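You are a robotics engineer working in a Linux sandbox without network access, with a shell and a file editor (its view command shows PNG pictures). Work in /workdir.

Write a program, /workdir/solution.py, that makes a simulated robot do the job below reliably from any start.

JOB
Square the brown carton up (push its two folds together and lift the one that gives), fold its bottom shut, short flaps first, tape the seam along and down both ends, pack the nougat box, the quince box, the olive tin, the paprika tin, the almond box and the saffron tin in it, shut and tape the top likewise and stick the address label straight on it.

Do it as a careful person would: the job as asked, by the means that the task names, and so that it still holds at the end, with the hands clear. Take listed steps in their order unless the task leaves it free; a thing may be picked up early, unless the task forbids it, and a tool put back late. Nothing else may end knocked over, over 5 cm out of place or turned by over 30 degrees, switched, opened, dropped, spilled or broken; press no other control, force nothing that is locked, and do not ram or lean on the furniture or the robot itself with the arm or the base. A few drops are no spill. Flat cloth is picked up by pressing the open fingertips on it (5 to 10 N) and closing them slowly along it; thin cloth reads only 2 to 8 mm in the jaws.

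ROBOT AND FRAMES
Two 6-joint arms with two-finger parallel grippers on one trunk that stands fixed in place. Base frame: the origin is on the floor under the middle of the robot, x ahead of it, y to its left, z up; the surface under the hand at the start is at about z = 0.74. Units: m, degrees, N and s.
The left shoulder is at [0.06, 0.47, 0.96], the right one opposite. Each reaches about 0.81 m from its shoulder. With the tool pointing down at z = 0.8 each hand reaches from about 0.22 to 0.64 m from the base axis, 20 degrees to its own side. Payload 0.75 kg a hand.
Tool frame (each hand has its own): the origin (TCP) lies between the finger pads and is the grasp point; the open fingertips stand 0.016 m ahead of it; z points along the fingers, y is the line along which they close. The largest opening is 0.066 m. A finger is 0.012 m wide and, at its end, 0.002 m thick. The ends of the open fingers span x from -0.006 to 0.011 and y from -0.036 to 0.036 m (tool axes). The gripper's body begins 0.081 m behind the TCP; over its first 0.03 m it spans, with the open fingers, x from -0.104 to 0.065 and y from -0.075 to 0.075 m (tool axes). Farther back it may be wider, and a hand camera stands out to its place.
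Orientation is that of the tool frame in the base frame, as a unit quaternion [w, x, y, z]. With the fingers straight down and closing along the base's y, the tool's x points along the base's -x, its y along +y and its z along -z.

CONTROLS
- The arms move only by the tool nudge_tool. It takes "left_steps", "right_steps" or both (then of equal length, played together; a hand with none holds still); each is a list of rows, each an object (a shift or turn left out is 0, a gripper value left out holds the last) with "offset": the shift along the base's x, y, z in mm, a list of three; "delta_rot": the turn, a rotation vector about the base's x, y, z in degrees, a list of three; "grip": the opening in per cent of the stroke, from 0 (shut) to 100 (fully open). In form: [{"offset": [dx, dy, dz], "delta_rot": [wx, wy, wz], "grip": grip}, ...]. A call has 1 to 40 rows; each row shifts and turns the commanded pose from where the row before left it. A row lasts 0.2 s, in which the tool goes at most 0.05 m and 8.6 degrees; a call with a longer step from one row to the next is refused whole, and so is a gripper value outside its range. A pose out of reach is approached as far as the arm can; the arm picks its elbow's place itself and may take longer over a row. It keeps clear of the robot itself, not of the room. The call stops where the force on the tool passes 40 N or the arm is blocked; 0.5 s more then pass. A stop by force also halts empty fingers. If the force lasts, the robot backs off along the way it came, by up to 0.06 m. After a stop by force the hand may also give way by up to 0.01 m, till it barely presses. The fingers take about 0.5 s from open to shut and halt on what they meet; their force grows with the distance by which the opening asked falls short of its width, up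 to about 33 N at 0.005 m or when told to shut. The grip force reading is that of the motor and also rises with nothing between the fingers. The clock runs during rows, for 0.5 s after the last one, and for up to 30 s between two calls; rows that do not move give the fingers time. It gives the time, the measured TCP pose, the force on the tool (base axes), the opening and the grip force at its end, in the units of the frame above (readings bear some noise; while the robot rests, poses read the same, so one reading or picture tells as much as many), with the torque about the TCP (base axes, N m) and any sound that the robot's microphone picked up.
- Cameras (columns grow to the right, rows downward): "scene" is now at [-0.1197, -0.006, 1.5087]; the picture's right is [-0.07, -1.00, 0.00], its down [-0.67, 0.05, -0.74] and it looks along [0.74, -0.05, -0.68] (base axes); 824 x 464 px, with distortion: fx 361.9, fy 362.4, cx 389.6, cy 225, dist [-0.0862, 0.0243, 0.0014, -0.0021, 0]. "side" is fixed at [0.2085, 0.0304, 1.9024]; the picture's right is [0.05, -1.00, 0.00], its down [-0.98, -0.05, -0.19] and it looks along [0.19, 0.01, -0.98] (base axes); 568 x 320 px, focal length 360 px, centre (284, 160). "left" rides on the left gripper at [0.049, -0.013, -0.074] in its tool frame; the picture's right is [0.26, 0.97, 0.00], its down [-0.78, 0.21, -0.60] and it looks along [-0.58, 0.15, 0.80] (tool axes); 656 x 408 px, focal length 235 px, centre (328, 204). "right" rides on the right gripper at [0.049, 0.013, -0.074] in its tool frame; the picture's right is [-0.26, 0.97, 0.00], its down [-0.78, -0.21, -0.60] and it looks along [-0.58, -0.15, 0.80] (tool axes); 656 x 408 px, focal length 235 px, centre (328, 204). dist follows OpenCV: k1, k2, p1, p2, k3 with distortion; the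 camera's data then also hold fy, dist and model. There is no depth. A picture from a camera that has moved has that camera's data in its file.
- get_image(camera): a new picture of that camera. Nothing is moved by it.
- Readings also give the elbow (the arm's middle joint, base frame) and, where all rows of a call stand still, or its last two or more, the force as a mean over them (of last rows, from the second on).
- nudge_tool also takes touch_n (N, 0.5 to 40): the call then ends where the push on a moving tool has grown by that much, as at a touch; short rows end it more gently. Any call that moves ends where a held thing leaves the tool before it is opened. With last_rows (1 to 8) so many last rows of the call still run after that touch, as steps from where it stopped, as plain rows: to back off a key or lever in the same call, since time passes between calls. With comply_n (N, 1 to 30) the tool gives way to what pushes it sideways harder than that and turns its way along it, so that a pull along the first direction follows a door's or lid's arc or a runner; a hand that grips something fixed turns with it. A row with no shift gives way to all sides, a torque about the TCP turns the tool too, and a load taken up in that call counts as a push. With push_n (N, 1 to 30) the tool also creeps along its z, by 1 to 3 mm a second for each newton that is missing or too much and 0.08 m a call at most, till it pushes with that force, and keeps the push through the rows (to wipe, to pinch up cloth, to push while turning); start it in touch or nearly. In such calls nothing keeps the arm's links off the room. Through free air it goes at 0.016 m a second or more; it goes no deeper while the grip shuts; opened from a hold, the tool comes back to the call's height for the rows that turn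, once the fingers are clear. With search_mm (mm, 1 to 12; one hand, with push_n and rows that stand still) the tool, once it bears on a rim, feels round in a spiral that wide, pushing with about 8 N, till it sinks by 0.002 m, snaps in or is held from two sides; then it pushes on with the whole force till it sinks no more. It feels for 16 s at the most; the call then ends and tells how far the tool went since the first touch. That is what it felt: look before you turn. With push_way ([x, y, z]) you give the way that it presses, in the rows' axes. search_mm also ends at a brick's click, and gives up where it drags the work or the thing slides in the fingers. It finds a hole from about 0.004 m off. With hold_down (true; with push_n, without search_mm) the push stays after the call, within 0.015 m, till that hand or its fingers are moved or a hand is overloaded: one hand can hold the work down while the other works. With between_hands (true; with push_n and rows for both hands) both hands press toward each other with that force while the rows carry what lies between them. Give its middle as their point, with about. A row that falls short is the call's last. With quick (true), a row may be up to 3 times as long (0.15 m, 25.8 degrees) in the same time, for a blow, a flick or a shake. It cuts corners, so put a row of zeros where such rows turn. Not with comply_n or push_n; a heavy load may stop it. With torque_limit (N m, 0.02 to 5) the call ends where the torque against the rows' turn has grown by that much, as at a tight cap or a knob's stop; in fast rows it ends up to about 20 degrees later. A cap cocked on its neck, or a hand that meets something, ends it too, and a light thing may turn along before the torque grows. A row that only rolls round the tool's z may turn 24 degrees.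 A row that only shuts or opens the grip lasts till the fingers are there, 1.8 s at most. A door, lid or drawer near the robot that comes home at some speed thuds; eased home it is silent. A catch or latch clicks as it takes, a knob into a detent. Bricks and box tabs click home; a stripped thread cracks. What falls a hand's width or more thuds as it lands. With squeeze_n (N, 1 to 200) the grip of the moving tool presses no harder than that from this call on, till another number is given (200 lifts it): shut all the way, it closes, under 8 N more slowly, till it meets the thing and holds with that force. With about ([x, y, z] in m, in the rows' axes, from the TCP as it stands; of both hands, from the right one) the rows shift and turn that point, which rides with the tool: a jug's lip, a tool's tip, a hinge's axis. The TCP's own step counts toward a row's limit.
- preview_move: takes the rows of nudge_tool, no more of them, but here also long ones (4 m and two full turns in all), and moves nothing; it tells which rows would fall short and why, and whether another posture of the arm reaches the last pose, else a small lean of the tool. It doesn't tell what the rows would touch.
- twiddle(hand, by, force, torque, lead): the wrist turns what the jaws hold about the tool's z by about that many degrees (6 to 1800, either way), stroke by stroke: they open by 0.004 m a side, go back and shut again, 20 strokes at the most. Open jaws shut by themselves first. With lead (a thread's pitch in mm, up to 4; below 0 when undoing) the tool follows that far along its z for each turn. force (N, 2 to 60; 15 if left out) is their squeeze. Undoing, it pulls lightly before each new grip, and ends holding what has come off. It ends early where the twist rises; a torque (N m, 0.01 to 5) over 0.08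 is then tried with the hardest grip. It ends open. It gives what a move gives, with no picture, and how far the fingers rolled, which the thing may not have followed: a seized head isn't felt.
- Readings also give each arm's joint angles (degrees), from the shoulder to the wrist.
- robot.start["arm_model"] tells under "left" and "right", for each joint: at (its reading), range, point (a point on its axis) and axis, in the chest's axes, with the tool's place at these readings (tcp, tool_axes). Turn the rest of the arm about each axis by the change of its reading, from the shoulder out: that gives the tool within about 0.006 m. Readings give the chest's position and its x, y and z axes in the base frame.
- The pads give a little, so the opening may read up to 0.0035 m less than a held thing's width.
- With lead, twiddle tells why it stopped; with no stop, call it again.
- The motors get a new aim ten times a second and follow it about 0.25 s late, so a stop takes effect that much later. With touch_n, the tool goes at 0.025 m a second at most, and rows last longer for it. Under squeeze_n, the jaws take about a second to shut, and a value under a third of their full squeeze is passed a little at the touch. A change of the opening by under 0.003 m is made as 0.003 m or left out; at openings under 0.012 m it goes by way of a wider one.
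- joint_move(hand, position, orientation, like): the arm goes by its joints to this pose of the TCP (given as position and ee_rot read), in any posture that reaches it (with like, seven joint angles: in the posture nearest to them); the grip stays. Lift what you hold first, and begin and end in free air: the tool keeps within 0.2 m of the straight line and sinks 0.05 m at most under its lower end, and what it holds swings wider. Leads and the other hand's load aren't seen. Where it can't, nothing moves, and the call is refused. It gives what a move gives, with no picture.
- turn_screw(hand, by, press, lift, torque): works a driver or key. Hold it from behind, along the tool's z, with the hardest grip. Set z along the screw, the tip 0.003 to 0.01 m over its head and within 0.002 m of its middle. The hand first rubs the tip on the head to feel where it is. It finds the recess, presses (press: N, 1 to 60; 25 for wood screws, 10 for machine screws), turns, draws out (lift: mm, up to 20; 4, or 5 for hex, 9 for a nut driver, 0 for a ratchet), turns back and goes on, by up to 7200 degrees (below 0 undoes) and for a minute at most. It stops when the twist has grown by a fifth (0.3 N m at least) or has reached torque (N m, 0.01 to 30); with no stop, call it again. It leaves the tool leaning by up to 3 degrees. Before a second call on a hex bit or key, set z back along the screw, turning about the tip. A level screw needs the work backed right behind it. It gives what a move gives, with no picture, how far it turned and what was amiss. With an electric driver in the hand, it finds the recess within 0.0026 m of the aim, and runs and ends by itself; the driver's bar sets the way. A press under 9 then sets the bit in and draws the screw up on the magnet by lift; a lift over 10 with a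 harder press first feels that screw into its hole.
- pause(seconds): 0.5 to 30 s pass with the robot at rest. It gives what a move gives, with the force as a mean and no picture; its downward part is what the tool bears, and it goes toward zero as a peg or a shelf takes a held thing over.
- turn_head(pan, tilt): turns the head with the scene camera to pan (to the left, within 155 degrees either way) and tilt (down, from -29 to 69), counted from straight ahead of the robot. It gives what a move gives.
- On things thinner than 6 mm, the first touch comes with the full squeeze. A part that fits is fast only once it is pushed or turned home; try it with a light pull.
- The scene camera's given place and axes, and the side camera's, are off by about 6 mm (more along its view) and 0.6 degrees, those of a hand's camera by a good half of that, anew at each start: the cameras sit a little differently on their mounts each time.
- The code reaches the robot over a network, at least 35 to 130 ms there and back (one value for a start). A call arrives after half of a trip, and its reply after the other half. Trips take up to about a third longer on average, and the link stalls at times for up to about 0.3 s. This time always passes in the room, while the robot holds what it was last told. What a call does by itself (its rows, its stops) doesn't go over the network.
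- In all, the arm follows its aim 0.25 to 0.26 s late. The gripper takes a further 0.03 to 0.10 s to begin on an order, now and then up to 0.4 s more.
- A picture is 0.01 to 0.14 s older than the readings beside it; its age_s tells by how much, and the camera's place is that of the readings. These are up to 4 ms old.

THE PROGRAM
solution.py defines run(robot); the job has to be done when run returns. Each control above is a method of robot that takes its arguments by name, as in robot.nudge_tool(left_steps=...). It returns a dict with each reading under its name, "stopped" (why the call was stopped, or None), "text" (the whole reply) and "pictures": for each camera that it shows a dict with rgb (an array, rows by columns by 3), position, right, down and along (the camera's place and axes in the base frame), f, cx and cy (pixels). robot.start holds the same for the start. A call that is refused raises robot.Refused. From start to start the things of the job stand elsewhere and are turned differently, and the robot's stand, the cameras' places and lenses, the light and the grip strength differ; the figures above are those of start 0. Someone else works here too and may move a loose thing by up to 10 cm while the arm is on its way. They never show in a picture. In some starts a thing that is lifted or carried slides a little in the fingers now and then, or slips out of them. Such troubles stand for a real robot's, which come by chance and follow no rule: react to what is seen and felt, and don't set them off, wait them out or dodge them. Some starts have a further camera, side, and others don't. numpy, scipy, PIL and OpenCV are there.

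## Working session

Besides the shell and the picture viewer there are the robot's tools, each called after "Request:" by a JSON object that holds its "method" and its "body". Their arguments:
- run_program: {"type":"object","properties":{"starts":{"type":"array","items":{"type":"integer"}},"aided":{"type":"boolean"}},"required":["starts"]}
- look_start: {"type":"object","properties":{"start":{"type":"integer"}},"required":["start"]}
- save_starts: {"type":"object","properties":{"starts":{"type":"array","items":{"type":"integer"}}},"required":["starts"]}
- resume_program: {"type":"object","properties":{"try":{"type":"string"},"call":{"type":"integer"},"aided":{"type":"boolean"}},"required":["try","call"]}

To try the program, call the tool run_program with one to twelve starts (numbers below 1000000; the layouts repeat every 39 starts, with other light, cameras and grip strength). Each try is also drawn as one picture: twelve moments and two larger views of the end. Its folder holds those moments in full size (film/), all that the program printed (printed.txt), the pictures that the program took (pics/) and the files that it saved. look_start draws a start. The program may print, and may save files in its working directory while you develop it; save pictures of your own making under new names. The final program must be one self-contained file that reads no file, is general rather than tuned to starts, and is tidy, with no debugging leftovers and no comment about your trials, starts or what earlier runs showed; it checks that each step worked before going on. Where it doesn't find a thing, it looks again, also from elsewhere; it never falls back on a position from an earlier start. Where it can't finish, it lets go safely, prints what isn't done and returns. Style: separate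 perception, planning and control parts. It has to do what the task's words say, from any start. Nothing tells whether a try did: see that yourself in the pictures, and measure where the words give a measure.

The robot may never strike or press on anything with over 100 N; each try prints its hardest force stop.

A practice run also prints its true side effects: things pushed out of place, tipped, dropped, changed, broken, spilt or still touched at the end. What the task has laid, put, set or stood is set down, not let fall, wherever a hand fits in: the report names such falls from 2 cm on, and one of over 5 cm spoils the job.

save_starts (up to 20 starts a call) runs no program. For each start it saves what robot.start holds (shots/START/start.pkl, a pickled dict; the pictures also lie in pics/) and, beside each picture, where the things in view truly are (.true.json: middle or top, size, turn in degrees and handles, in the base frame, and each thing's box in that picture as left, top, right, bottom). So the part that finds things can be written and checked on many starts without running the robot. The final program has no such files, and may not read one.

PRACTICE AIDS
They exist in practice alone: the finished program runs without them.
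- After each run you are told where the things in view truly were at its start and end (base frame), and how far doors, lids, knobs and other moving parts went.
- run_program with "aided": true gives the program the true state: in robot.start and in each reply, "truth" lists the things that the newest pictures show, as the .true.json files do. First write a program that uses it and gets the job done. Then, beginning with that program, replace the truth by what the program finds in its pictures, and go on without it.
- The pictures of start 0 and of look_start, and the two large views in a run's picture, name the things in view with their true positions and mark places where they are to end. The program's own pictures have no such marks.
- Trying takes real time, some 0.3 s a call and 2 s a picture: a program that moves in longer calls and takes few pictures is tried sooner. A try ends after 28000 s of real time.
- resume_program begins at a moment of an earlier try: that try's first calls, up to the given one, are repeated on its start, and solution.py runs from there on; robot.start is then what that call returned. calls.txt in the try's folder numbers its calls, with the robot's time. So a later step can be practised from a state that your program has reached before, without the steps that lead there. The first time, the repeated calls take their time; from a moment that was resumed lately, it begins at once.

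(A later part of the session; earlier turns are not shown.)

```bash
cd /workdir && sed -n 1,420p src/e_plan.py
```

```text
# ======================================================================================
# Planning: room to move, postures and routes
# ======================================================================================

PARK = {h: inverse(h, Pose(SHOULDER[h] + vec(0.27, 0, 0.1), DOWN)) for h in HANDS}
OTHER = {"left": "right", "right": "left"}


def block(low, high):
    return Box(Pose((vec(*low) + high) / 2, np.eye(3)), (vec(*high) - low) / 2)


PLATFORM = block((-0.3, -0.7, 0), (0.168, 0.7, 0.824))
CLEARANCE = np.array([(0, 0.05, -0.081, 0.041), (0, -0.05, -0.081, 0.041), (-0.088, 0, -0.108, 0.038),
                      (0, 0, -0.135, 0.05), (0, 0, -0.175, 0.05), (0, 0, -0.03, 0.06)])


def platform_gap(tool):
    """How much nearer the robot would let its hand come to the platform that the arms stand on."""
    return (PLATFORM.distance(tool @ CLEARANCE[:, :3]) - CLEARANCE[:, 3]).min()


class Room:
    """What the arms have to keep clear of: the parts of each thing."""

    def __init__(self):
        self.things = {"table": [block((-1, -2, 0), (2, 2, TABLE))], "platform": [PLATFORM],
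                       "leaflet": [block((0.58, -0.25, 0), (0.9, 0.3, 0.95))]}

    def gaps(self, balls, but=()):
        """For each ball, how far it keeps from everything."""
        return np.min([part.distance(balls[:, :3]) for name, parts in self.things.items() if name not in but
                       for part in parts], axis=0) - balls[:, 3]


def between(balls, others):
    """For each ball, how far it keeps from the others."""
    apart = np.linalg.norm(balls[:, None, :3] - others[:, :3], axis=2) - others[:, 3]
    return apart.min(1) - balls[:, 3]


def raised(hand, q, height):
    """A posture like q with the hand that much higher, or as near to that as the arm comes."""
    higher = inverse(hand, forward(hand, q) + Z * height, q)
    if joint_margin(higher) > 0 and np.abs(higher - q).max() < 40 and abs(higher[4]) > 14 and higher[4] * q[4] > 0:
        return higher
    return q - vec(0, np.degrees(height / 0.4), 0, 0, 0, 0)


def route(hand, start, end, gap_at):
    """Postures that lead from start to end; gap_at tells how much room a list of postures has."""
    wanted = min(0.025, gap_at([start]) - 0.002, gap_at([end]) - 0.002)
    home = np.r_[PARK[hand][:3], (start[3:] + end[3:]) / 2]
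    home[4] = np.sign(end[4]) * max(abs(home[4]), 30)
    ways = [[raised(hand, start, a)] * (a > 0) + middle + [raised(hand, end, b)] * (b > 0) + [end]
            for middle in ([], [home])
            for a, b in ((0, 0), (0.04, 0), (0, 0.04), (0.04, 0.04), (0.1, 0), (0, 0.1), (0.1, 0.1), (0.2, 0.2))]
    best = (-1, None)
    for way in ways:
        gap = gap_at([q for a, b in zip([start] + way, way) for q in joint_path(hand, a, b)])
        if gap >= wanted:
            return way
        best = max(best, (gap, way), key=lambda item: item[0])
    if best[0] < min(wanted, 0) - 0.004:
        raise Failure(f"the {hand} arm finds no free way")
    return best[1]


def viewpoints(hand, mount, points, heights, offsets, gap_at, aside=0):
    """Postures whose hand camera has most of the points in the part of its picture that the fingers leave free."""
    sight, target, found = frame(mount.R @ vec(0, -0.42, 1), x=X), np.mean(points, axis=0), []
    for height, offset, around, roll in itertools.product(heights, offsets, range(0, 360, 60), range(0, 360, 30)):
        eye = target + aside + heading(around + roll / 6) * offset + Z * height
        R = frame(target - eye, x=heading(roll)) @ sight.T
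        q = inverse(hand, Pose(eye - R @ mount.p, R))
        if joint_margin(q) > 8 and q[4] > 20 and q[2] > 30 and abs(q[3]) < 100 and abs(q[5]) < 165 and gap_at([q]) > 0.035:
            x, y, z = ((points - eye) @ R @ mount.R).T
            found.append((((np.abs(x) < 1.25 * z) & (np.abs(y + 0.43 * z) < 0.38 * z)).sum(), q))
    return [q for count, q in found if count == max(count for count, _ in found)]


def shortest_tour(start, postures):
    tour, left = [start], list(postures)
    while left:
        tour.append(left.pop(int(np.argmin([np.abs(q - tour[-1]).max() for q in left]))))
    return tour[1:]


# A stroke is a list of stops of one tool: its pose, and the force and torque that it exerts there.

def wrench(force, lever=(0, 0, 0)):
    """A force that the tool exerts at this offset from the TCP, with its torque."""
    return np.r_[force, cross(lever, force)]


def stop(pose, force=0 * Z):
    return pose, wrench(force, pose.R[:, 2] * TIP)


def rate(hand, stroke, gap_at, flipped=False):
    """The least margin along a stroke, in degrees and millimetres alike, and its first posture."""
    q = inverse(hand, stroke[0][0])
    postures = [flip(q) if flipped and q is not None else q]
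    for pose, _ in stroke[1:]:
        postures.append(None if postures[-1] is None else inverse(hand, pose, postures[-1]))
    if postures[-1] is None:
        return -99.0, None
    joints = min(min(joint_margin(q), abs(q[4]) - 10, q[2] - 30) for q in postures)
    return min(joints, 1000 * gap_at(postures), *(1000 * platform_gap(pose) for pose, _ in stroke)), postures[0]


def best_stroke(hand, strokes, gap_at, near, flips=(False,), enough=12):
    """The margin, index and first posture of the best of these strokes; earlier ones are preferred."""
    rated = [(*rate(hand, stroke, gap_at, flipped), i) for i, stroke in enumerate(strokes) for flipped in flips]
    margin, q, i = max(rated, key=lambda r: -99 if r[1] is None else
                       min(r[0], enough) - 0.01 * np.abs(r[1] - near).max() - 3 * r[2] / len(strokes))
    return margin, i, q


def leaning(toward, tilt):
    """The direction that points down, and by tilt toward a level direction."""
    return -Z * cosd(tilt) + toward * sind(tilt)


def within_reach(hand, point, z):
    """z, leant away from the shoulder till the wrist is well within reach."""
    away = unit((point - SHOULDER[hand]) * (1, 1, 0))
    for _ in range(60):
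        if norm(point - z * (HAND_LENGTH + TIP) - SHOULDER[hand]) < 0.575:
            break
        z = unit(z + away * 0.02)
    return z


def at_edge(point, R, x):
    """The tool's pose that has this point on the fingertips' end, so far along the tool's x."""
    return Pose(point - R @ vec(x, 0, TIP), R)


BACK_EDGE, TIP_MIDDLE, FRONT_EDGE = -0.006, 0.0025, 0.011


def part_way(carton, goal, part):
    return carton.moved(carton.numbers[:3] + (goal.numbers[:3] - carton.numbers[:3]) * part)


# ======================================================================================
# Planning: the strokes that square the carton up, stand it, fold it and turn it over
# ======================================================================================

def dragging(carton, goal):
    """Both hands press on the flat carton and take it along; they let go after stop -3."""
    strokes = {h: [] for h in HANDS}
    for hand, side in zip(HANDS, (1, -1)):
        R = frame(leaning(-Y * side, 8), y=Y)
        spots = [c.middle + heading(90 + c.yaw - (carton.yaw + goal.yaw) / 2) * side * 0.09
                 for c in (part_way(carton, goal, part) for part in np.linspace(0, 1, 5))]
        poses = [at_edge(spot + Z * 0.004, R, TIP_MIDDLE) for spot in spots]
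        force = unit(spots[-1] - spots[0]) * 2 - Z * 6
        strokes[hand] = ([stop(poses[0] + Z * 0.06), stop(poses[0] + Z * 0.012), stop(poses[0]), stop(poses[0], -Z * 6)]
                         + [stop(pose, force) for pose in poses[1:]] + [stop(poses[-1] + Z * 0.003), stop(poses[-1] + Z * 0.06)])
    return strokes


def fold_tools(carton, corner):
    """The tools' axes for pushing on the two folds."""
    left, right = 17 + min(70, 45 * np.clip((corner - 30) / 80, 0, 2)), 20 + 25 * np.clip((corner - 30) / 60, 0, 1)
    return frame(leaning(carton.u, left), y=carton.w), frame(leaning(-carton.u, right), y=-carton.w)


def popping(carton):
    """Both hands come down beside the flat carton's folds and push; from stop 5 on the right one lifts its fold."""
    u, (left, right) = carton.u, fold_tools(carton, 0)
    low = carton.middle * (1, 1, 0) - u * 0.177 + Z * (TABLE + 0.0055)
    strokes = {"left": [stop(at_edge(low - u * 0.01 + Z * z, left, BACK_EDGE)) for z in (0.07, 0.015, 0)],
               "right": [stop(at_edge(low + u * 0.364 + Z * (z + 0.003), right, BACK_EDGE)) for z in (0.07, 0.015, 0)]}
    for slope, force in ((0.5, 0), (0.5, 6), (2, 8), (4, 10), (6, 12), (8, 14), (10, 16), (12, 18)):
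        way = u * cosd(slope) + Z * sind(slope)
        strokes["left"].append(stop(at_edge(low, left, BACK_EDGE), way * force))
        strokes["right"].append(stop(at_edge(low + way * 0.354, right, BACK_EDGE), -way * force))
    return strokes


def squeezing(carton, stops):
    """Both hands on the two sharp folds, through these stops: the corner's angle, how far they press in, how hard."""
    u, strokes = carton.u, {h: [] for h in HANDS}
    for corner, lead, force in stops:
        slope = np.interp(corner, (max(45, carton.corner), 120, 140), (0, 24, 30))
        foot = (carton.middle * (1, 1, 0) + Z * (TABLE + 0.0035)
                + u * (LENGTH / 2 - WIDTH / 2 * cosd(carton.corner) + 0.05 * (cosd(carton.corner) - cosd(corner))))
        low = foot + LENGTH * (Z * sind(slope) - u * cosd(slope))
        high = foot + WIDTH * (u * cosd(corner - slope) + Z * sind(corner - slope))
        way, (left, right) = unit(high - low), fold_tools(carton, corner)
        strokes["left"].append(stop(at_edge(low - u * 0.003 + Z * 0.002 + way * lead, left, BACK_EDGE), way * force))
        strokes["right"].append(stop(at_edge(high + u * 0.003 - way * lead, right, BACK_EDGE), -way * force))
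    return strokes


def standing_up(carton, goal):
    """Ways for the right hand to pinch the lying carton's upper near flap and tip the carton onto its far ones."""
    strokes = []
    for skew in (25, 18, 38):
        poses = []
        for part in np.linspace(0, 1, 13):
            R = rot_z(carton.yaw + (goal.yaw - carton.yaw) * part ** 2) @ rot_x(90 - 90 * part)
            pose = Pose(carton.middle + (goal.middle - carton.middle) * part, R)
            lowest = pose @ vec(0, -(WIDTH + CARD) / 2, -HEIGHT / 2 - FLAP)
            pose = pose + Z * (TABLE + 0.002 * cosd(90 * part) + 0.004 * sind(180 * part) - lowest[2])
            bend = max(0, 15 - 90 * part)
            way = vec(0, -sind(bend), -cosd(bend))
            hinge = vec(0.02, WIDTH / 2 * sind(carton.corner) + CARD / 2, HEIGHT / 2 + 0.001)
            poses.append(pose @ Pose(hinge - way * 0.043, frame(way * cosd(skew) - X * sind(skew), x=X)))
        under, back = poses[0] - Z * 0.009, -poses[0].R[:, 2]
        strokes.append([stop(p) for p in [under + back * 0.058 + Z * 0.012, under, *poses, poses[-1] - poses[-1].R[:, 2] * 0.06]])
    return strokes


def shifting(carton, goal):
    """Ways to pinch a raised long flap and slide the carton by it."""
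    strokes = []
    for skew, side, roll in itertools.product((0, 20, -20), (LEFT, RIGHT), (1, -1)):
        poses = [c.flap(side, c.flaps[side]).pose @ Pose(Z * 0.021, frame(leaning(X, skew), y=roll * Y))
                 for c in (part_way(carton, goal, part) for part in np.linspace(0, 1, 9))]
        before, after = (pose - pose.R[:, 2] * 0.045 for pose in (poses[0], poses[-1]))
        strokes.append([stop(p) for p in [before, poses[0], *(p + Z * 0.002 for p in poses), after]])
    return strokes


def short_side(carton, hand):
    """The short flap that lies toward this hand's side."""
    return FAR if (carton.u[1] > 0) == (hand == "left") else NEAR


def clasping(carton, goal):
    """Both hands press on the long walls and slide the carton to the goal."""
    strokes, full = {}, carton.stance == UPRIGHT
    drag = unit(goal.middle - carton.middle) * 1.5 * full
    for hand, side in zip(HANDS, (LEFT, RIGHT)):
        walls = [part_way(carton, goal, part).wall(side) for part in np.linspace(0, 1, 5)]
        outs = [wall.R[:, 1] for wall in walls]
        poses = [at_edge(wall @ vec(0, CARD / 2, 0.028), frame(leaning(-wall.R[:, 1], 60), x=-Z), BACK_EDGE) for wall in walls]
        strokes[hand] = ([stop(poses[0] + outs[0] * back + Z * up) for back, up in ((0.04, 0.03), (0.012, 0.004), (0, 0))]
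                         + [stop(pose + Z * 0.002 * (0 < i < 4), drag * (i > 0) - out * (8 if full else 4))
                            for i, (pose, out) in enumerate(zip(poses, outs))]
                         + [stop(poses[-1] + outs[-1] * back + Z * up) for back, up in ((0, 0), (0.012, 0.004), (0.04, 0.03))])
    return strokes


def truing(carton, hand, beyond):
    """Ways to take a sharp corner of the standing carton between the fingers, push it so far beyond square and let it back."""
    sharp = 1 if carton.corner < 90 else -1
    out = unit(carton.pose.R @ (X * LENGTH + heading(carton.corner) * WIDTH * sharp))
    out = out * np.sign(out[1]) * (1 if hand == "left" else -1)
    near, far = (norm(X * LENGTH + heading(angle) * WIDTH) / 2 + 0.005 - 0.023 / np.tan(np.radians(angle / 2))
                 for angle in (90 - abs(90 - carton.corner), 90 + beyond))
    return [[stop(at_edge(carton.middle + out * reach + Z * up, frame(leaning(-out, tilt), x=-Z), BACK_EDGE))
             for reach, up in ((near + 0.045, 0.04), (near + 0.015, 0.022), (far, 0.02), (near + 0.005, 0.02), (near + 0.045, 0.04))]
            for tilt in (70, 60, 52)]


SHORT_CREASE, LONG_CREASE = 0.0028, 0.0058  # N m per degree
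RAISED = 55  # a splayed flap that is folded in so far stays about upright


def folding(carton, side, stops, axes, way=1, pressing=True):
    """Fingertips that fold a flap in (or out, with way -1) through these stops of angle and radius.

    axes gives the tool's axes from the angle and the point of touch.
    """
    hinge, stroke = carton.hinge(side), []
    ahead, stiffness = -way * hinge.R[:, 1], (LONG_CREASE if side % 2 else SHORT_CREASE) * pressing
    spring = 48 if carton.stance == UPRIGHT and side % 2 and way > 0 else 24  # a flap that was splayed springs back farther
    for angle, radius in stops:
        along, face = Z * cosd(angle) + ahead * sind(angle), Z * sind(angle) - ahead * cosd(angle)
        point = hinge.p + Z * 0.001 + along * radius
        R = axes(angle, point)
        lean = atan2d(R[:, 2] @ ahead, -R[2, 2])
        if angle < -lean:  # then the flap's edge rides on the side of the fingers
            point, face = point + (along + R[:, 2]) * (0.07 - radius), -Z * sind(lean) - ahead * cosd(lean)
        thickness = 0.0015 + 0.0085 * abs(face @ R[:, 0]) + 0.002 * abs(face @ R[:, 1])
        moment = stiffness * np.clip(angle - way * carton.flaps[side], 0, 0.22 * max(angle, 0) + spring)
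        stroke.append(stop(at_edge(point + face * thickness, R, TIP_MIDDLE), -face * moment / radius))
    return stroke


def led_in(stroke, *offsets):
    """The stroke, after stops at these offsets from its first."""
    return [stop(stroke[0][0] + offset) for offset in offsets] + stroke


def overfolding(carton, hand, side):
    """A short flap is folded well past shut, so that it stays near shut, and let back; the hold is at stop 8.

    One that is nearly shut is pressed from the start, which holds the carton against the other hand.
    """
    out = carton.hinge(side).R[:, 1]
    if carton.stance == ON_FLAPS:
        deepest, radii = 143, (0.052, 0.05, 0.045, 0.035, 0.026, 0.024, 0.024)

        def axes(angle, point):
            return frame(within_reach(hand, point, leaning(-out, np.interp(angle, (0, 100), (20, 5)))), x=-out)
    else:
        deepest, radii = 137, (0.055, 0.055, 0.055, 0.048, 0.04, 0.04, 0.042)

        def axes(angle, point):
            if side == FAR:
                return frame(within_reach(hand, point, leaning(-carton.w, 20)), x=carton.w)
            return frame(within_reach(hand, point, leaning(-out, 22)), x=-out)

    first = min(carton.flaps[side], 85)
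    angles = np.maximum((first, 20, 45, 65, 90, 110, deepest), [first] + [100 if first > 50 else first] * 6)
    stops = [(a, np.interp(a, (0, 20, 45, 65, 90, 110, deepest), radii)) for a in angles]
    back = folding(carton, side, [(a, radii[4]) for a in (110, 80, 60)], axes, pressing=False)
    clear = (out * cosd(first) + Z * sind(first)) * 0.018
    return led_in(folding(carton, side, stops, axes), clear + Z * 0.04, clear) + back + [stop(back[-1][0] + Z * 0.07)]


def splaying(carton, hand):
    """A long flap is bent outward, out of the way, and let back; the hold is at stop 10."""
    side = LEFT if hand == "left" else RIGHT
    out = carton.hinge(side).R[:, 1]

    def axes(angle, point):
        return frame(within_reach(hand, point, leaning(-out, 25)), x=carton.w)

    first = min(-carton.flaps[side], 60)
    stroke = folding(carton, side, [(a, 0.052) for a in np.linspace(first, 120, 9)], axes, -1)
    back = folding(carton, side, [(a, 0.052) for a in (105, 85, 65)], axes, -1, False)
    clear = (Z * sind(first) - out * cosd(first)) * 0.014
    return led_in(stroke, clear + Z * 0.04, clear) + back + [stop(back[-1][0] + Z * 0.06)]


def closing(carton, hand, last=90):
    """Ways to fold a long flap in; if it is not to be shut, the hand lets it back after stop -4."""
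    side, strokes = LEFT if hand == "left" else RIGHT, []
    out, first = carton.hinge(side).R[:, 1], carton.flaps[side] - 2
    for skew in (0, 12, 25):
        R = frame(leaning(-out * cosd(skew) + carton.u * sind(skew), 45), x=-Z)
        stroke = folding(carton, side, [(a, 0.052) for a in np.linspace(first, last, 12)], lambda angle, point: R)
        if last < 90:
            stroke += folding(carton, side, [(last - a, 0.052) for a in (40, 80)], lambda angle, point: R, pressing=False)
            stroke.append(stop(stroke[-1][0] + out * 0.02 - R[:, 2] * 0.04))
        clear = out * 0.02 + Z * 0.015 * (first > 20)
        back = clear - R[:, 2] * 0.035
        strokes.append(led_in(stroke, back + Z * 0.03, back, clear))
    return strokes


def on_lid(carton, back, aside, skew, tilt):
    """The left tool's pose with its fingertips on the shut flaps, so far toward the near end and to the left."""
    R = frame(leaning(carton.u * sind(skew) - carton.w * cosd(skew), tilt), x=-Z)
    return at_edge(carton.top - carton.u * back + carton.w * aside, R, FRONT_EDGE)


def flap_arc(carton, angle):
    """From a place on the shut left flap to where that is with the flap at this angle."""
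    return 0.0526 * (carton.w * (1 - sind(angle)) + Z * cosd(angle))


def sprung_back(carton):
    """A long flap that was folded shut stands no farther open than this."""
    return 35 if carton.stance == ON_FLAPS else 15


def spanning(carton):
    """The left hand folds its flap shut again and holds both down, a finger on each."""
    pose, first = on_lid(carton, 0.072, 0, 35, 42), sprung_back(carton)
    force = 18 if carton.stance == ON_FLAPS else 22
    return ([stop(pose + flap_arc(carton, first) + Z * 0.02), stop(pose + flap_arc(carton, first + 3))]
            + [stop(pose + flap_arc(carton, a), -(Z * sind(a) + carton.w * cosd(a)) * (a - first - 10) / 7.5)
               for a in np.linspace(first + 15, 90, 5)]
            + [stop(pose, -Z * (force - 3)), stop(pose, carton.u * 3 - Z * force)])


def pinning(carton):
    """The left hand holds the carton down beside the tape's way."""
    pose = on_lid(carton, 0.04, 0.053, 25, 45)
    return [stop(pose + Z * 0.012), stop(pose + Z * 0.004), stop(pose, -Z * 3), stop(pose, -Z * 15)]


def turning_over(carton, goal):
    """The open left hand rolls the carton about the shut right one, which is its other pivot."""
    start, end = carton.middle + Z * 0.002, goal.middle - Z * 0.006
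    keys = ([(0, start[2], 4)] * 2 + [(0, 0.89, 4)]
            + [(a, np.interp(a, (0, 25, 90, 180), (0.905, 0.918, 0.91, 0.85)), np.interp(a, (110, 180), (4, 10)))
               for a in range(0, 181, 10)] + [(180, 0.81, 13)] + [(180, end[2], 13)] * 2)
    strokes = {h: [] for h in HANDS}
    for i, (angle, height, tilt) in enumerate(keys):
        c = part_way(carton, goal, angle / 180)
        middle, force = vec(*c.middle[:2], height), c.w * (8 if 0 < i < len(keys) - 1 else 0)
        left = frame(-c.w, y=rot(c.w, 186 + angle) @ c.u) @ rot_y(tilt)
        strokes["left"].append(stop(at_edge(middle + c.w * 0.073, left, BACK_EDGE), -force))
        strokes["right"].append(stop(at_edge(middle - c.w * 0.073 - Z * 0.009, frame(c.w, x=-Z) @ rot_y(35), BACK_EDGE), force))
    for hand, side in zip(HANDS, (1, -1)):
        last, out = strokes[hand][-1][0], goal.w * side
        strokes[hand] = (led_in(strokes[hand], carton.w * side * 0.035 + Z * 0.01, carton.w * side * 0.012)
                         + [stop(last + out * 0.015), stop(last + out * 0.025 + Z * 0.05), stop(last + out * 0.04 + Z * 0.15)])
    return strokes


# ======================================================================================
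# Planning: the strokes with the tape gun, the goods and the label
# ======================================================================================

GUN_GRIP = Pose(vec(-0.179, 0.0325, -0.004), rot_y(-42) @ DOWN)
GUN_WEIGHT, GUN_MIDDLE = 2.8, vec(-0.12, 0.049, 0)
GUN_SAG = 0.007  # how much lower it hangs than the joints tell


def gun_stop(gun, grip, force=0 * Z):
    """The stop that has the gun at this pose, carried, and exerting this force with its roller."""
    tool = gun @ grip
    return tool, wrench(Z * GUN_WEIGHT, gun @ GUN_MIDDLE - tool.p) + wrench(force, gun.p - tool.p)


def fetching_gun(gun, grip):
    """The gun is gripped at stop 2; backward, this puts it down."""
    tool = gun @ grip
    return [stop(tool - tool.R[:, 2] * 0.06 + Z * 0.03), stop(tool - tool.R[:, 2] * 0.035), stop(tool)] + [
```

```bash
cd /workdir && sed -n 420,649p src/e_plan.py; sed -n 296,312p src/g_job.py
```

```text
    return [stop(tool - tool.R[:, 2] * 0.06 + Z * 0.03), stop(tool - tool.R[:, 2] * 0.035), stop(tool)] + [
        gun_stop(gun + Z * height, grip) for height in (0.003, 0.02, 0.1)]


NEAR_DEPTHS = (20, 31, 42, 53, 62)

# The roller's middle along the seam and above the lid; the way it is led into an end and its push
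# on the lid; the gun's pitch, and its slew, which keeps the side plate off the far edge.
TAPING = {
    "over the far end": [(-0.135, 0.03, 0, 0, 62, 5)],
    "behind the far end": [(-0.139, 0, 0, 0, 68, 8), (-0.136, -0.04, 0, 0, 75, 10)],
    "onto the far end": [(-0.125, -0.04, 1, 0, 75, 10)],
    "up the far end": [(-0.125, -0.024, 1, 0, 73, 9), (-0.123, -0.004, 1, 0, 70, 5), (-0.12, 0.011, 1, 0, 68, 2),
                       (-0.112, 0.017, 0.8, 0, 67, 1), (-0.103, 0.016, 0.5, 0, 66, 0), (-0.092, 0.01, 0, 4.5, 66, 0)],
    "to the left hand": [(-0.04, 0.01, 0, 4.5, 66, 0)],
    "past the middle": [(0.035, 0.01, 0, 4.5, 56, 0)],
    "to the near edge": [(0.09, 0.01, 0, 4, 44, 0)],
    "round the near edge": [(0.11, 0.01, 0, 3.5, 40, 0), (0.121, 0.007, 0, 2, 38, 0), (0.127, -0.002, 0, 1, 37, 0),
                            (0.128, -0.019, 0, 0, 35, 0)],
    **{("near end", depth): [(0.121, -depth / 1000, -1, 0, 35, 0)] for depth in NEAR_DEPTHS},
    "off": [(0.135, -0.05, 0, 0, 38, 0), (0.142, -0.02, 0, 0, 42, -3), (0.14, 0.02, 0, 0, 45, -8), (0.135, 0.06, 0, 0, 48, -10)],
}


def taping(carton, grip, *legs, lead=0):
    """The gun is drawn toward the robot, handle first; at the ends it is led into the wall by lead."""
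    way, stroke = -carton.u, []
    for along, above, into, down, pitch, slew in (row for leg in legs for row in TAPING[leg]):
        nose, up = -way * cosd(pitch) - Z * sind(pitch), Z * cosd(pitch) - way * sind(pitch)
        gun = Pose(carton.top + way * (along + into * lead) + Z * above, rot_z(-slew) @ np.column_stack([nose, up, cross(nose, up)]))
        stroke.append(gun_stop(gun, grip, (0.25 * way - Z) * down))
    return stroke


STOWAGE = {  # along and across the carton, above the table; where along its length it is gripped
    "nougat box": (0.055, -0.004, 0.008, 0), "quince box": (0, -0.028, 0.004, 0.012),
    "olive tin": (-0.056, 0.022, 0.008, -0.012), "paprika tin": (0, 0.037, 0.004, -0.01),
    "almond box": (0, -0.028, 0.038, 0.008), "saffron tin": (0, 0.035, 0.044, -0.004),
}


def goods_grip(name, half):
    return at_tips(vec(STOWAGE[name][3], 0, half[2] - 0.014), frame(leaning(-X, 12), x=X))


def goods_load(name, half):
    """Balls round one of the goods in the hand."""
    return np.array([[*(goods_grip(name, half).inverse() @ (X * side * (half[0] - half[1]))), norm(half[1:])] for side in (-1, 1)])


def picking(name, box):
    """Ways to take one of the goods; the hand looks from the first stop."""
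    tools = [box.pose @ Pose(0 * Z, rot_z(turn)) @ goods_grip(name, box.half) for turn in (0, 180)]
    return [[stop(tool + Z * z) for z in (0.085, 0.028, 0, 0.03, 0.09)] for tool in tools]


def stowed(name, half, carton):
    along, across, floor, _ = STOWAGE[name]
    middle = carton.middle * (1, 1, 0) + carton.u * along + carton.w * across + Z * (TABLE + floor + half[2])
    return Box(Pose(middle, rot_z(carton.yaw + 90)), half)


def stowing(name, half, carton):
    """Goods at the ends go in leaning, so that the hand clears the short flaps; they are let go at stop 3."""
    along, grip, place = STOWAGE[name][0], goods_grip(name, half), stowed(name, half, carton).pose
    tilt = 17 * np.sign(along)
    rise = 0.004 + half[2] * (cosd(tilt) - 1) + half[1] * abs(sind(tilt))
    down = (place.turned(rot(carton.w, -tilt), place.p) + Z * rise) @ grip
    over = (place - carton.u * along * 0.9 + Z * (rise + 0.035)) @ grip
    top = over + Z * (0.96 - over.p[2])
    return [stop(p) for p in (top, over, down + Z * 0.012, down, down + Z * 0.02, over + Z * 0.02, top)]


def peeling(label):
    """Ways to pinch the label's free end and peel it off; it is pinched at stop 2."""
    way, strokes = label.pose.R[:, 0], []
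    for skew, pitch, side in itertools.product((0, 14, -14), (35, 25, 45, 55, 65), (1, -1)):
        tool = at_tips(label.pose.p - way * 0.034, frame(leaning(rot_z(skew) @ way, 90 - pitch), y=side * Z))
        strokes.append([stop(tool + way * ahead + Z * up) for ahead, up in
                        ((-0.02, 0.04), (-0.02, 0.001), (0, 0), (0.023, 0.057), (0.023, 0.1))])
    return strokes


LABEL_ASIDE = -0.034


def laying(carton, side, skew=0):
    """Ways to lay the label along the seam, its hanging end first; the fingers draw out after stop 5."""
    middle, way, strokes = carton.top + carton.w * LABEL_ASIDE, heading(carton.yaw + skew), []
    for pitch in (25, 34, 43):
        poses = [at_tips(middle + carton.u * (0.045 - 0.079 * cosd(a)) + Z * (0.079 * sind(a) + 0.003),
                         frame(leaning(way, 90 - pitch), y=side * Z)) for a in np.linspace(pitch + 5, 0, 4)]
        strokes.append([stop(p) for p in (poses[0] + Z * 0.07, poses[0] + Z * 0.015, *poses,
                                          poses[-1] - way * 0.04 + Z * 0.004, poses[-1] - way * 0.06 + Z * 0.06)])
    return strokes


def dabbing(carton, along):
    """The left fingertips press the label on, so far from its middle."""
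    pose = on_lid(carton, -along, LABEL_ASIDE, 0, 35)
    return [stop(pose + Z * 0.04), stop(pose + Z * 0.008), stop(pose), stop(pose, -Z * 5), stop(pose + Z * 0.02)]


# ======================================================================================
# Planning: where to work
# ======================================================================================

def rehearse(room, hand, strokes, opening=0.03, flips=(False,), but=(), load=None):
    """The margin of the best of these strokes, the carton and the other arm aside."""
    def gap_at(postures):
        balls = [arm_balls(hand, q, opening, load)[:-12] for q in postures]
        return room.gaps(np.concatenate(balls), ("carton", *but)).min()

    best = -99.0
    for stroke, flipped in itertools.product(strokes, flips):
        best = max(best, rate(hand, stroke, gap_at, flipped)[0])
        if best > 15:
            break
    return best


def carton_room(room, carton):
    """How many millimetres the carton keeps from the other things."""
    corners = np.array([part.corners() for part in carton.parts()])
    points = np.concatenate([corners, (corners + corners[:, ::-1][:, [3, 2, 1, 0, 7, 6, 5, 4]]) / 2]).reshape(-1, 3)
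    return 1000 * room.gaps(np.c_[points, np.zeros(len(points))], ("carton", "table")).min()


def best_place(places, cost, margins, enough=12):
    """The place of least cost, where each of its margins that is not enough costs too."""
    best = (np.inf, None)
    for place in sorted(places, key=cost):
        total = cost(place)
        for margin in margins(place) if total < best[0] else ():
            total += max(enough - margin, 0) ** 2 / 12
            if total >= best[0]:
                break
        best = min(best, (total, place), key=lambda item: item[0])
    return best[1]


def squaring_place(room, carton):
    """Where the flat carton is to lie so that both folds can be pushed."""
    def cost(c):
        shift = norm(c.middle - carton.middle) + abs(c.yaw - carton.yaw) / 400
        return (2 * (shift > 0) + 20 * shift + 0.25 * max(abs(c.yaw + 90) - 12, 0)
                + 100 * max(abs(c.middle[1]) - 0.05, 0) + 100 * max(abs(c.middle[0] - 0.4) - 0.025, 0))

    def margins(c):
        yield carton_room(room, c)
        pop, squeeze = popping(c), squeezing(c, [(a, 0, 0) for a in (45, 90, 135)])
        for hand in HANDS:
            yield rehearse(room, hand, [pop[hand][1:4] + squeeze[hand]], 0.066, but=("table",))
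        yield 4 + rehearse(room, "right", [stroke[:3] for stroke in standing_up(c.opened(), c.opened())])
        if c is not carton:
            start = carton_room(room, carton)
            yield 12 + 2 * (min(carton_room(room, part_way(carton, c, part)) for part in (0.2, 0.4, 0.7)) - min(start, 4))

    grid = itertools.product(np.arange(0.36, 0.47, 0.02), np.arange(-0.14, 0.17, 0.02), range(-130, -49, 10))
    return best_place([carton] + [carton.moved(numbers) for numbers in grid], cost, margins)


def folding_place(room, carton):
    """Where the carton is to stand for its short bottom flaps to be folded."""
    def cost(c):
        return (60 * abs(c.middle[1]) + 100 * abs(c.middle[0] - 0.39) + 0.2 * abs(c.yaw + 90) + 10 * norm(c.middle - carton.middle)
                - 7 * (c is carton))

    def margins(c):
        yield carton_room(room, c) - 15
        if carton.stance == LYING:
            yield rehearse(room, "right", [stroke[2::3] for stroke in standing_up(carton, c)])
        for hand in HANDS:
            yield rehearse(room, hand, [overfolding(c, hand, short_side(c, hand))[::4]])

    grid = itertools.product((0.37, 0.39, 0.41), np.arange(-0.1, 0.15, 0.02), (-105, -90))
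    places = [Carton(*numbers, carton.corner, ON_FLAPS, carton.flaps) for numbers in grid]
    return best_place(places + [carton] * (carton.stance == ON_FLAPS), cost, margins)


GUN_LOAD = np.c_[GUN_GRIP.inverse() @ GUN_BALLS[:, :3], GUN_BALLS[:, 3]]


def taping_margins(room, c):
    yield carton_room(room, c) - 10
    yield rehearse(room, "left", [spanning(c)[::7] + pinning(c)[-1:]], 0.066)
    yield rehearse(room, "right", [taping(c, GUN_GRIP - X * GUN_SAG, *TAPING)], 0.018, but=("gun",), load=GUN_LOAD)
    for hand in HANDS:
        yield rehearse(room, hand, [stroke[::4] for stroke in closing(c, hand)], 0)
    if c.stance == UPRIGHT:
        yield rehearse(room, "right", [stroke[::2] for stroke in laying(c, 1)], 0.008, (True, False))


def turning_margins(room, c):
    for hand, stroke in turning_over(Carton(*c.numbers, ON_FLAPS), c).items():
        yield rehearse(room, hand, [stroke[1::4] + stroke[-4:-1]], 0.066 * (hand == "left"), (hand == "left",), ("table",)) + 5


def packing_margins(room, c):
    splayed = c.with_flaps({LEFT: -73, RIGHT: -73})
    yield carton_room(room, splayed) - 10
    for hand in HANDS:
        yield rehearse(room, hand, [overfolding(c, hand, short_side(c, hand))[::4]], 0)
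        yield rehearse(room, hand, [splaying(c, hand)[::5]])
        yield rehearse(room, hand, [stroke[::4] for stroke in closing(splayed, hand, RAISED)], 0)
    yield rehearse(room, "right", [clasping(c, c)["right"][:3]], 0.06) + 5
    for name in ("nougat box", "olive tin"):
        yield rehearse(room, "left", [stowing(name, np.array(GOODS[name][0]) / 2, c)[:4]], 0.05)


def stations(carton):
    grid = itertools.product(np.arange(0.355, 0.45, 0.015), np.arange(-0.135, 0.1, 0.015), (22, 28, 33, 39, 46))
    return [carton.moved(numbers) for numbers in grid]


def taping_station(room, carton):
    """Where the carton is to stand to be shut and taped."""
    def cost(c):
        return 0 if c is carton else 2.5 + 20 * norm(c.middle - carton.middle) + 0.02 * abs(c.yaw - carton.yaw)

    return best_place([carton] + stations(carton), cost, lambda c: taping_margins(room, c))


def packing_station(room, carton):
    """Where the carton is to be turned over and packed."""
    def cost(c):
        return 60 * norm(c.middle[:2] - (0.38, -0.04)) + 0.15 * abs(c.yaw - 31)

    return best_place(stations(Carton(*carton.numbers, UPRIGHT)), cost,
                      lambda c: itertools.chain(turning_margins(room, c), packing_margins(room, c)))
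        middle = vec(0.48, -0.45, TABLE)
        self.note_feeder(self.seek("label feeder", lambda v: find_feeder([v], middle, 0.18), view, "right", middle))

    def lay_ready(self):
        """Drags the flat carton to where both its folds can be pushed."""
        for _ in range(7):
            self.note_carton(self.carton.moved((*self.carton.numbers[:2], wrap(self.carton.yaw + 90) - 90)))
            goal = squaring_place(self.room, self.carton)
            if self.carton.gap(goal) < MOVED:
                return

            def next_place():
                return part_way(self.carton, goal, 50 / max(abs(goal.yaw - self.carton.yaw), 50))

            strokes = self.line_up(lambda: one_way(dragging(self.carton, next_place())), self.see_carton, both(0))
            self.follow(strokes, 1, 2)
            self.work(strokes, 2, -2)
```

```bash
cd /workdir && cat src/f_ctrl.py; cat tmp/pl.py
```

```text
# ======================================================================================
# Control: soft arms with friction, aimed so that they come to rest where wanted
# ======================================================================================

FRICTION_BAND = vec(0.27, 0.28, 0.33, 0.17, 0.17, 0.39)
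COMPLIANCE = vec(0.8, 0.26, 0.27, 1.0, 0.45, 3.0)  # degrees per N m
ROWS_PER_CALL = 40
WRIST_BEND = 12
NO_PUSH = np.zeros(6)


class Arm:
    """What is known of one arm: its readings, their zero errors, and what it was last told."""

    def __init__(self, hand, reply):
        self.hand = hand
        self.zero = np.zeros(6)
        self.read(reply)
        self.resync()

    def read(self, reply):
        h = self.hand
        coarse = np.delete(np.array(reply[h + "_joint angles"], float), 2)
        fine = inverse(h, told_tool(h, reply), coarse)
        self.q = fine if fine is not None and np.abs(fine - coarse).max() < 0.15 else coarse
        self.force = np.array(reply[h + "_ft_force"], float)
        self.torque = np.array(reply[h + "_ft_torque"], float)
        self.opening = reply[h + "_gripper_width"]

    def resync(self):
        """Takes the arm's present place for the one that is wanted."""
        self.wanted = self.q.copy()
        self.way = np.zeros(6)
        self.aim = self.q - self.sag(self.q)
        self.push, self.extra = NO_PUSH, np.zeros(6)
        self.doubt = 1.0

    @property
    def pose(self):
        return forward(self.hand, self.q + self.zero)

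    @property
    def goal(self):
        return forward(self.hand, self.wanted + self.zero)

    @property
    def shortfall(self):
        return self.goal.p - self.pose.p

    @property
    def twist(self):
        """The torque about the tool's z, which has little friction in it."""
        return self.torque @ self.pose.R[:, 2]

    @property
    def blocked(self):
        """Whether the tool feels more than friction explains."""
        return norm(self.force + self.push[:3]) > 11

    def sag(self, q):
        """How far the arm's weight bends each joint."""
        tool, elbow, wrist, axes = arm_chain(self.hand, q)
        middle = wrist + 0.1 * tool.R[:, 2]
        shoulder = SHOULDER[self.hand]

        def lever(joint, origin, point):
            return cross(axes[joint], point - origin)[2]

        return -vec(0, 1.9 * lever(1, shoulder, elbow) + 1.7 * lever(1, shoulder, middle),
                    2.0 * lever(2, elbow, middle), 5.3 * lever(3, wrist, middle), 3.0 * lever(4, wrist, middle), 0)

    def give(self, q, push):
        """How far each joint yields while the tool exerts this force and torque."""
        tool, elbow, wrist, axes = arm_chain(self.hand, q)
        origins = (SHOULDER[self.hand], SHOULDER[self.hand], elbow, wrist, wrist, wrist)
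        return COMPLIANCE * [axis @ (cross(tool.p - o, push[:3]) + push[3:]) for axis, o in zip(axes, origins)]

    def joints_along(self, poses):
        path, q = [], self.wanted + self.zero
        for pose in poses:
            q = inverse(self.hand, pose, q)
            if joint_margin(q) < -2:
                raise Failure(f"the {self.hand} arm does not reach {pose.p.round(3)}")
            path.append(q - self.zero)
        return path

    def row_to(self, q):
        """The row that brings the joints to q, ahead of them by their friction, sag and load."""
        q = np.clip(q, JOINT_RANGE[:, 0] + 1, JOINT_RANGE[:, 1] - 1)
        sag = self.sag(q)
        self.way = np.clip(self.way + (q - self.wanted) / 0.1, -1, 1)
        aim = q - sag + self.way * (FRICTION_BAND + 0.45 * np.abs(sag)) + self.give(q, self.push) + self.extra
        aim = np.clip(aim, JOINT_RANGE[:, 0] - 1, JOINT_RANGE[:, 1] + 1)
        old, new = forward(self.hand, self.aim), forward(self.hand, aim)
        self.wanted, self.aim = q, aim
        return {"offset": ((new.p - old.p) * 1000).tolist(), "delta_rot": to_rotvec(new.R @ old.R.T).tolist()}

    def learn(self, gain):
        """In free air, what is left between wanted and read tells where the aim truly is."""
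        if self.blocked:
            return
        self.aim = self.aim + max(gain, self.doubt) * np.clip(self.q - self.wanted, -3, 3)
        self.doubt *= 0.5


class Body:
    """Moves both arms through true poses."""

    def __init__(self, robot):
        self.robot = robot
        self.arms = {h: Arm(h, robot.start) for h in HANDS}
        self.left, self.right = self.arms["left"], self.arms["right"]
        self.reply = robot.start

    def take(self, reply):
        self.reply = reply
        for arm in self.arms.values():
            arm.read(reply)
        return reply

    def send(self, rows, **options):
        """Plays rows; False if a force or an obstacle stopped them."""
        count = len(next(iter(rows.values())))
        for first in range(0, count, ROWS_PER_CALL):
            steps = {h + "_steps": r[first:first + ROWS_PER_CALL] for h, r in rows.items()}
            reply = self.take(self.robot.nudge_tool(**steps, **options))
            if reply["stopped"]:
                break
        return self.followed(reply, rows)

    def move(self, paths, push=None, step=0.032, turn=6.0, **options):
        """paths: for each hand a pose or a list of poses, passed in step with the other hand's.

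        push: for each hand what the tool is to exert there (likewise one or a list); else it stays.
        """
        def listed(item):
            return item if isinstance(item, list) else [item]

        stops = {h: listed(p) for h, p in paths.items()}
        pushes = {h: [np.r_[f, 0, 0, 0][:6] for f in listed((push or {}).get(h, self.arms[h].push))] for h in paths}
        last = {h: (self.arms[h].goal, self.arms[h].push) for h in paths}
        poses, loads = {h: [] for h in paths}, {h: [] for h in paths}
        for i in range(max(map(len, [*stops.values(), *pushes.values()]))):
            ahead = {h: (stops[h][min(i, len(stops[h]) - 1)], pushes[h][min(i, len(pushes[h]) - 1)]) for h in paths}
            gaps = np.array([(*last[h][0].gap(ahead[h][0]), norm(ahead[h][1] - last[h][1])) for h in paths])
            count = max(1, int(np.ceil((gaps / (step, turn, 4.0)).max() - 1e-6)))
            for h, part in itertools.product(paths, np.arange(1, count + 1) / count):
                poses[h].append(last[h][0].towards(ahead[h][0], part))
                loads[h].append(last[h][1] + (ahead[h][1] - last[h][1]) * part)
            last = ahead
        return self.play({h: self.arms[h].joints_along(poses[h]) for h in paths}, loads, **options)

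    def play(self, joints, loads=None, grip=None, free=True, rest=0, **options):
        """free: the move ends in free air, so that what contact added to the aim is dropped."""
        rows = {h: [] for h in joints}
        for h, path in joints.items():
            arm = self.arms[h]
            for i, q in enumerate(path):
                arm.push = loads[h][i] if loads else arm.push
                arm.extra = arm.extra * (1 - free / min(3 - min(i, 2), len(path) - i))
                rows[h].append(arm.row_to(q))
            rows[h] += [{} for _ in range(rest)]
        rows = within_limits(rows)
        for h, opening in (grip or {}).items():
            rows[h][0]["grip"] = float(np.clip(opening / 0.066 * 100, 0, 100))
        done = self.send(rows, **options)
        if done and free:
            for h in joints:
                self.arms[h].learn(0.35)
        return done

    def insist(self, *hands, gain=1.0, limit=2.0):
        """Against something springy: leads the aim further by what the joints still lack."""
        for h in hands:
            arm = self.arms[h]
            arm.extra = arm.extra + gain * np.clip(arm.wanted - arm.q, -limit, limit)
        return self.play({h: [self.arms[h].wanted] for h in hands}, free=False)

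    def travel(self, routes, **options):
        """Goes by the joints through a list of true joint angles for each hand."""
        paths = {}
        for h, stops in routes.items():
            arm, paths[h] = self.arms[h], []
            start = arm.wanted
            for end in np.array(stops) - arm.zero:
                if start[4] * end[4] < 0:
                    middle = start + (end - start) * np.clip(start[4] / (start[4] - end[4]), 0.3, 0.7)
                    middle[4] = np.sign(start[4]) * WRIST_BEND
                    if not (self.play({h: paths[h] + joint_path(h, start, middle)}) and self.bend_over(h)):
                        return False
                    start, paths[h] = arm.wanted, []
                start, paths[h] = end, paths[h] + joint_path(h, start, end)
        count = max(map(len, paths.values()))
        return self.play({h: path + path[-1:] * (count - len(path)) for h, path in paths.items()}, **options)

    def bend_over(self, hand):
        """Bends the wrist through straight to its other side, which rows cannot be trusted to do."""
        arm = self.arms[hand]
        arm.row_to(arm.wanted * vec(1, 1, 1, 1, -1, 1))
        aim = forward(hand, arm.aim)
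        try:
            reply = self.robot.joint_move(hand=hand, position=aim.p.tolist(), like=np.insert(arm.aim, 2, 0).tolist(),
                                          orientation=np.roll(Rotation.from_matrix(aim.R).as_quat(), 1).tolist())
        except self.robot.Refused:
            arm.resync()
            return False
        return self.followed(self.take(reply), [hand])

    def followed(self, reply, hands):
        """Whether the arms did as told; if not, they go on from where they are."""
        astray = any(abs(self.arms[h].q[3] - self.arms[h].wanted[3]) > 60 for h in hands)
        if not (astray or reply["stopped"] or any("out of reach" in key for key in reply)):
            return True
        for h, arm in self.arms.items():
            arm.doubt = 1.0
            if h in hands:
                arm.resync()
            elif norm(arm.force) < norm(arm.force + arm.push[:3]) - 3:  # the stop has taken this hand's push away too
                arm.aim = arm.q.copy()
                self.play({h: [arm.wanted]}, free=False)
        return False

    def settle(self, *hands, tolerance=0.0012, tries=3):
        """Takes out what friction has left of the last move."""
        for _ in range(tries):
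            rows = {}
            for h in hands:
                arm = self.arms[h]
                if norm(arm.shortfall) > tolerance and not arm.blocked:
                    miss = arm.wanted - arm.q
                    arm.way = np.where(np.abs(miss) > 0.08, np.sign(miss), arm.way)
                    rows[h] = [arm.row_to(arm.wanted)]
            if not rows or not self.send(within_limits(rows)):
                return
            for h in rows:
                self.arms[h].learn(0.7)

    def grip(self, hand, opening, **options):
        self.send({hand: [{"grip": float(np.clip(opening / 0.066 * 100, 0, 100))}]}, **options)
        return self.arms[hand].opening


def within_limits(rows):
    """Splits rows that are longer than the robot allows."""
    out = {h: [] for h in rows}
    for together in zip(*rows.values()):
        size = max(max(norm(r.get("offset", 0)) / 49, norm(r.get("delta_rot", 0)) / 8.4) for r in together)
        parts = max(1, int(np.ceil(size)))
        for h, row in zip(rows, together):
            out[h] += [{key: [x / parts for x in value] for key, value in row.items()} for _ in range(parts)]
    return out

from vz import *
from multiprocessing import Pool
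R=rooms()
def bp(places,cost,margins,enough=12):
    p=best_place0(places,cost,margins,enough); m=np.round(list(margins(p))).astype(int); LAST[:]=[' '.join('%d:%d'%(i,x) for i,x in enumerate(m) if x<6)]; return p
best_place0=best_place; LAST=[]
import vz; vz.best_place=bp
def f(p): return '%d,%d,%d'%tuple((p.numbers[:3]*(100,100,1)).round())
def one(s):
    room,c,g=R[s]; o='%2d %s'%(s,f(c)); t=time.process_time()
    p=squaring_place(room,c); o+=' sq %s [%s]'%('-' if p is c else f(p),LAST[0])
    p=folding_place(room,p.opened()); o+=' st %s [%s]'%(f(p),LAST[0])
    p=taping_station(room,p.facing(33).with_flaps({0:85,2:85})); o+=' bo %s [%s]'%(f(p),LAST[0]); b=p
    p=packing_station(room,p.with_flaps(dict.fromkeys(range(4),0))); o+=' to %s [%s]'%(f(p),LAST[0]); k=p
    cl=min(rehearse(room,h,[w],.06,(h=='left',)) for h,w in clasping(b,p).items())
    p=taping_station(room,p.with_flaps({0:85,2:85,1:7,3:7})); o+=" tt %s [%s]"%(f(p),LAST[0])
    o+=' cl %d'%cl
    if k.gap(p)>.001: o+=' %d'%min(rehearse(room,h,[w],.06,(h=='left',)) for h,w in clasping(k,p).items())
    return o+' %.0fs'%(time.process_time()-t)
if __name__=='__main__':
    for o in Pool().imap(one,[int(a) for a in sys.argv[1:]] or range(39)): print(o,flush=True)
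```

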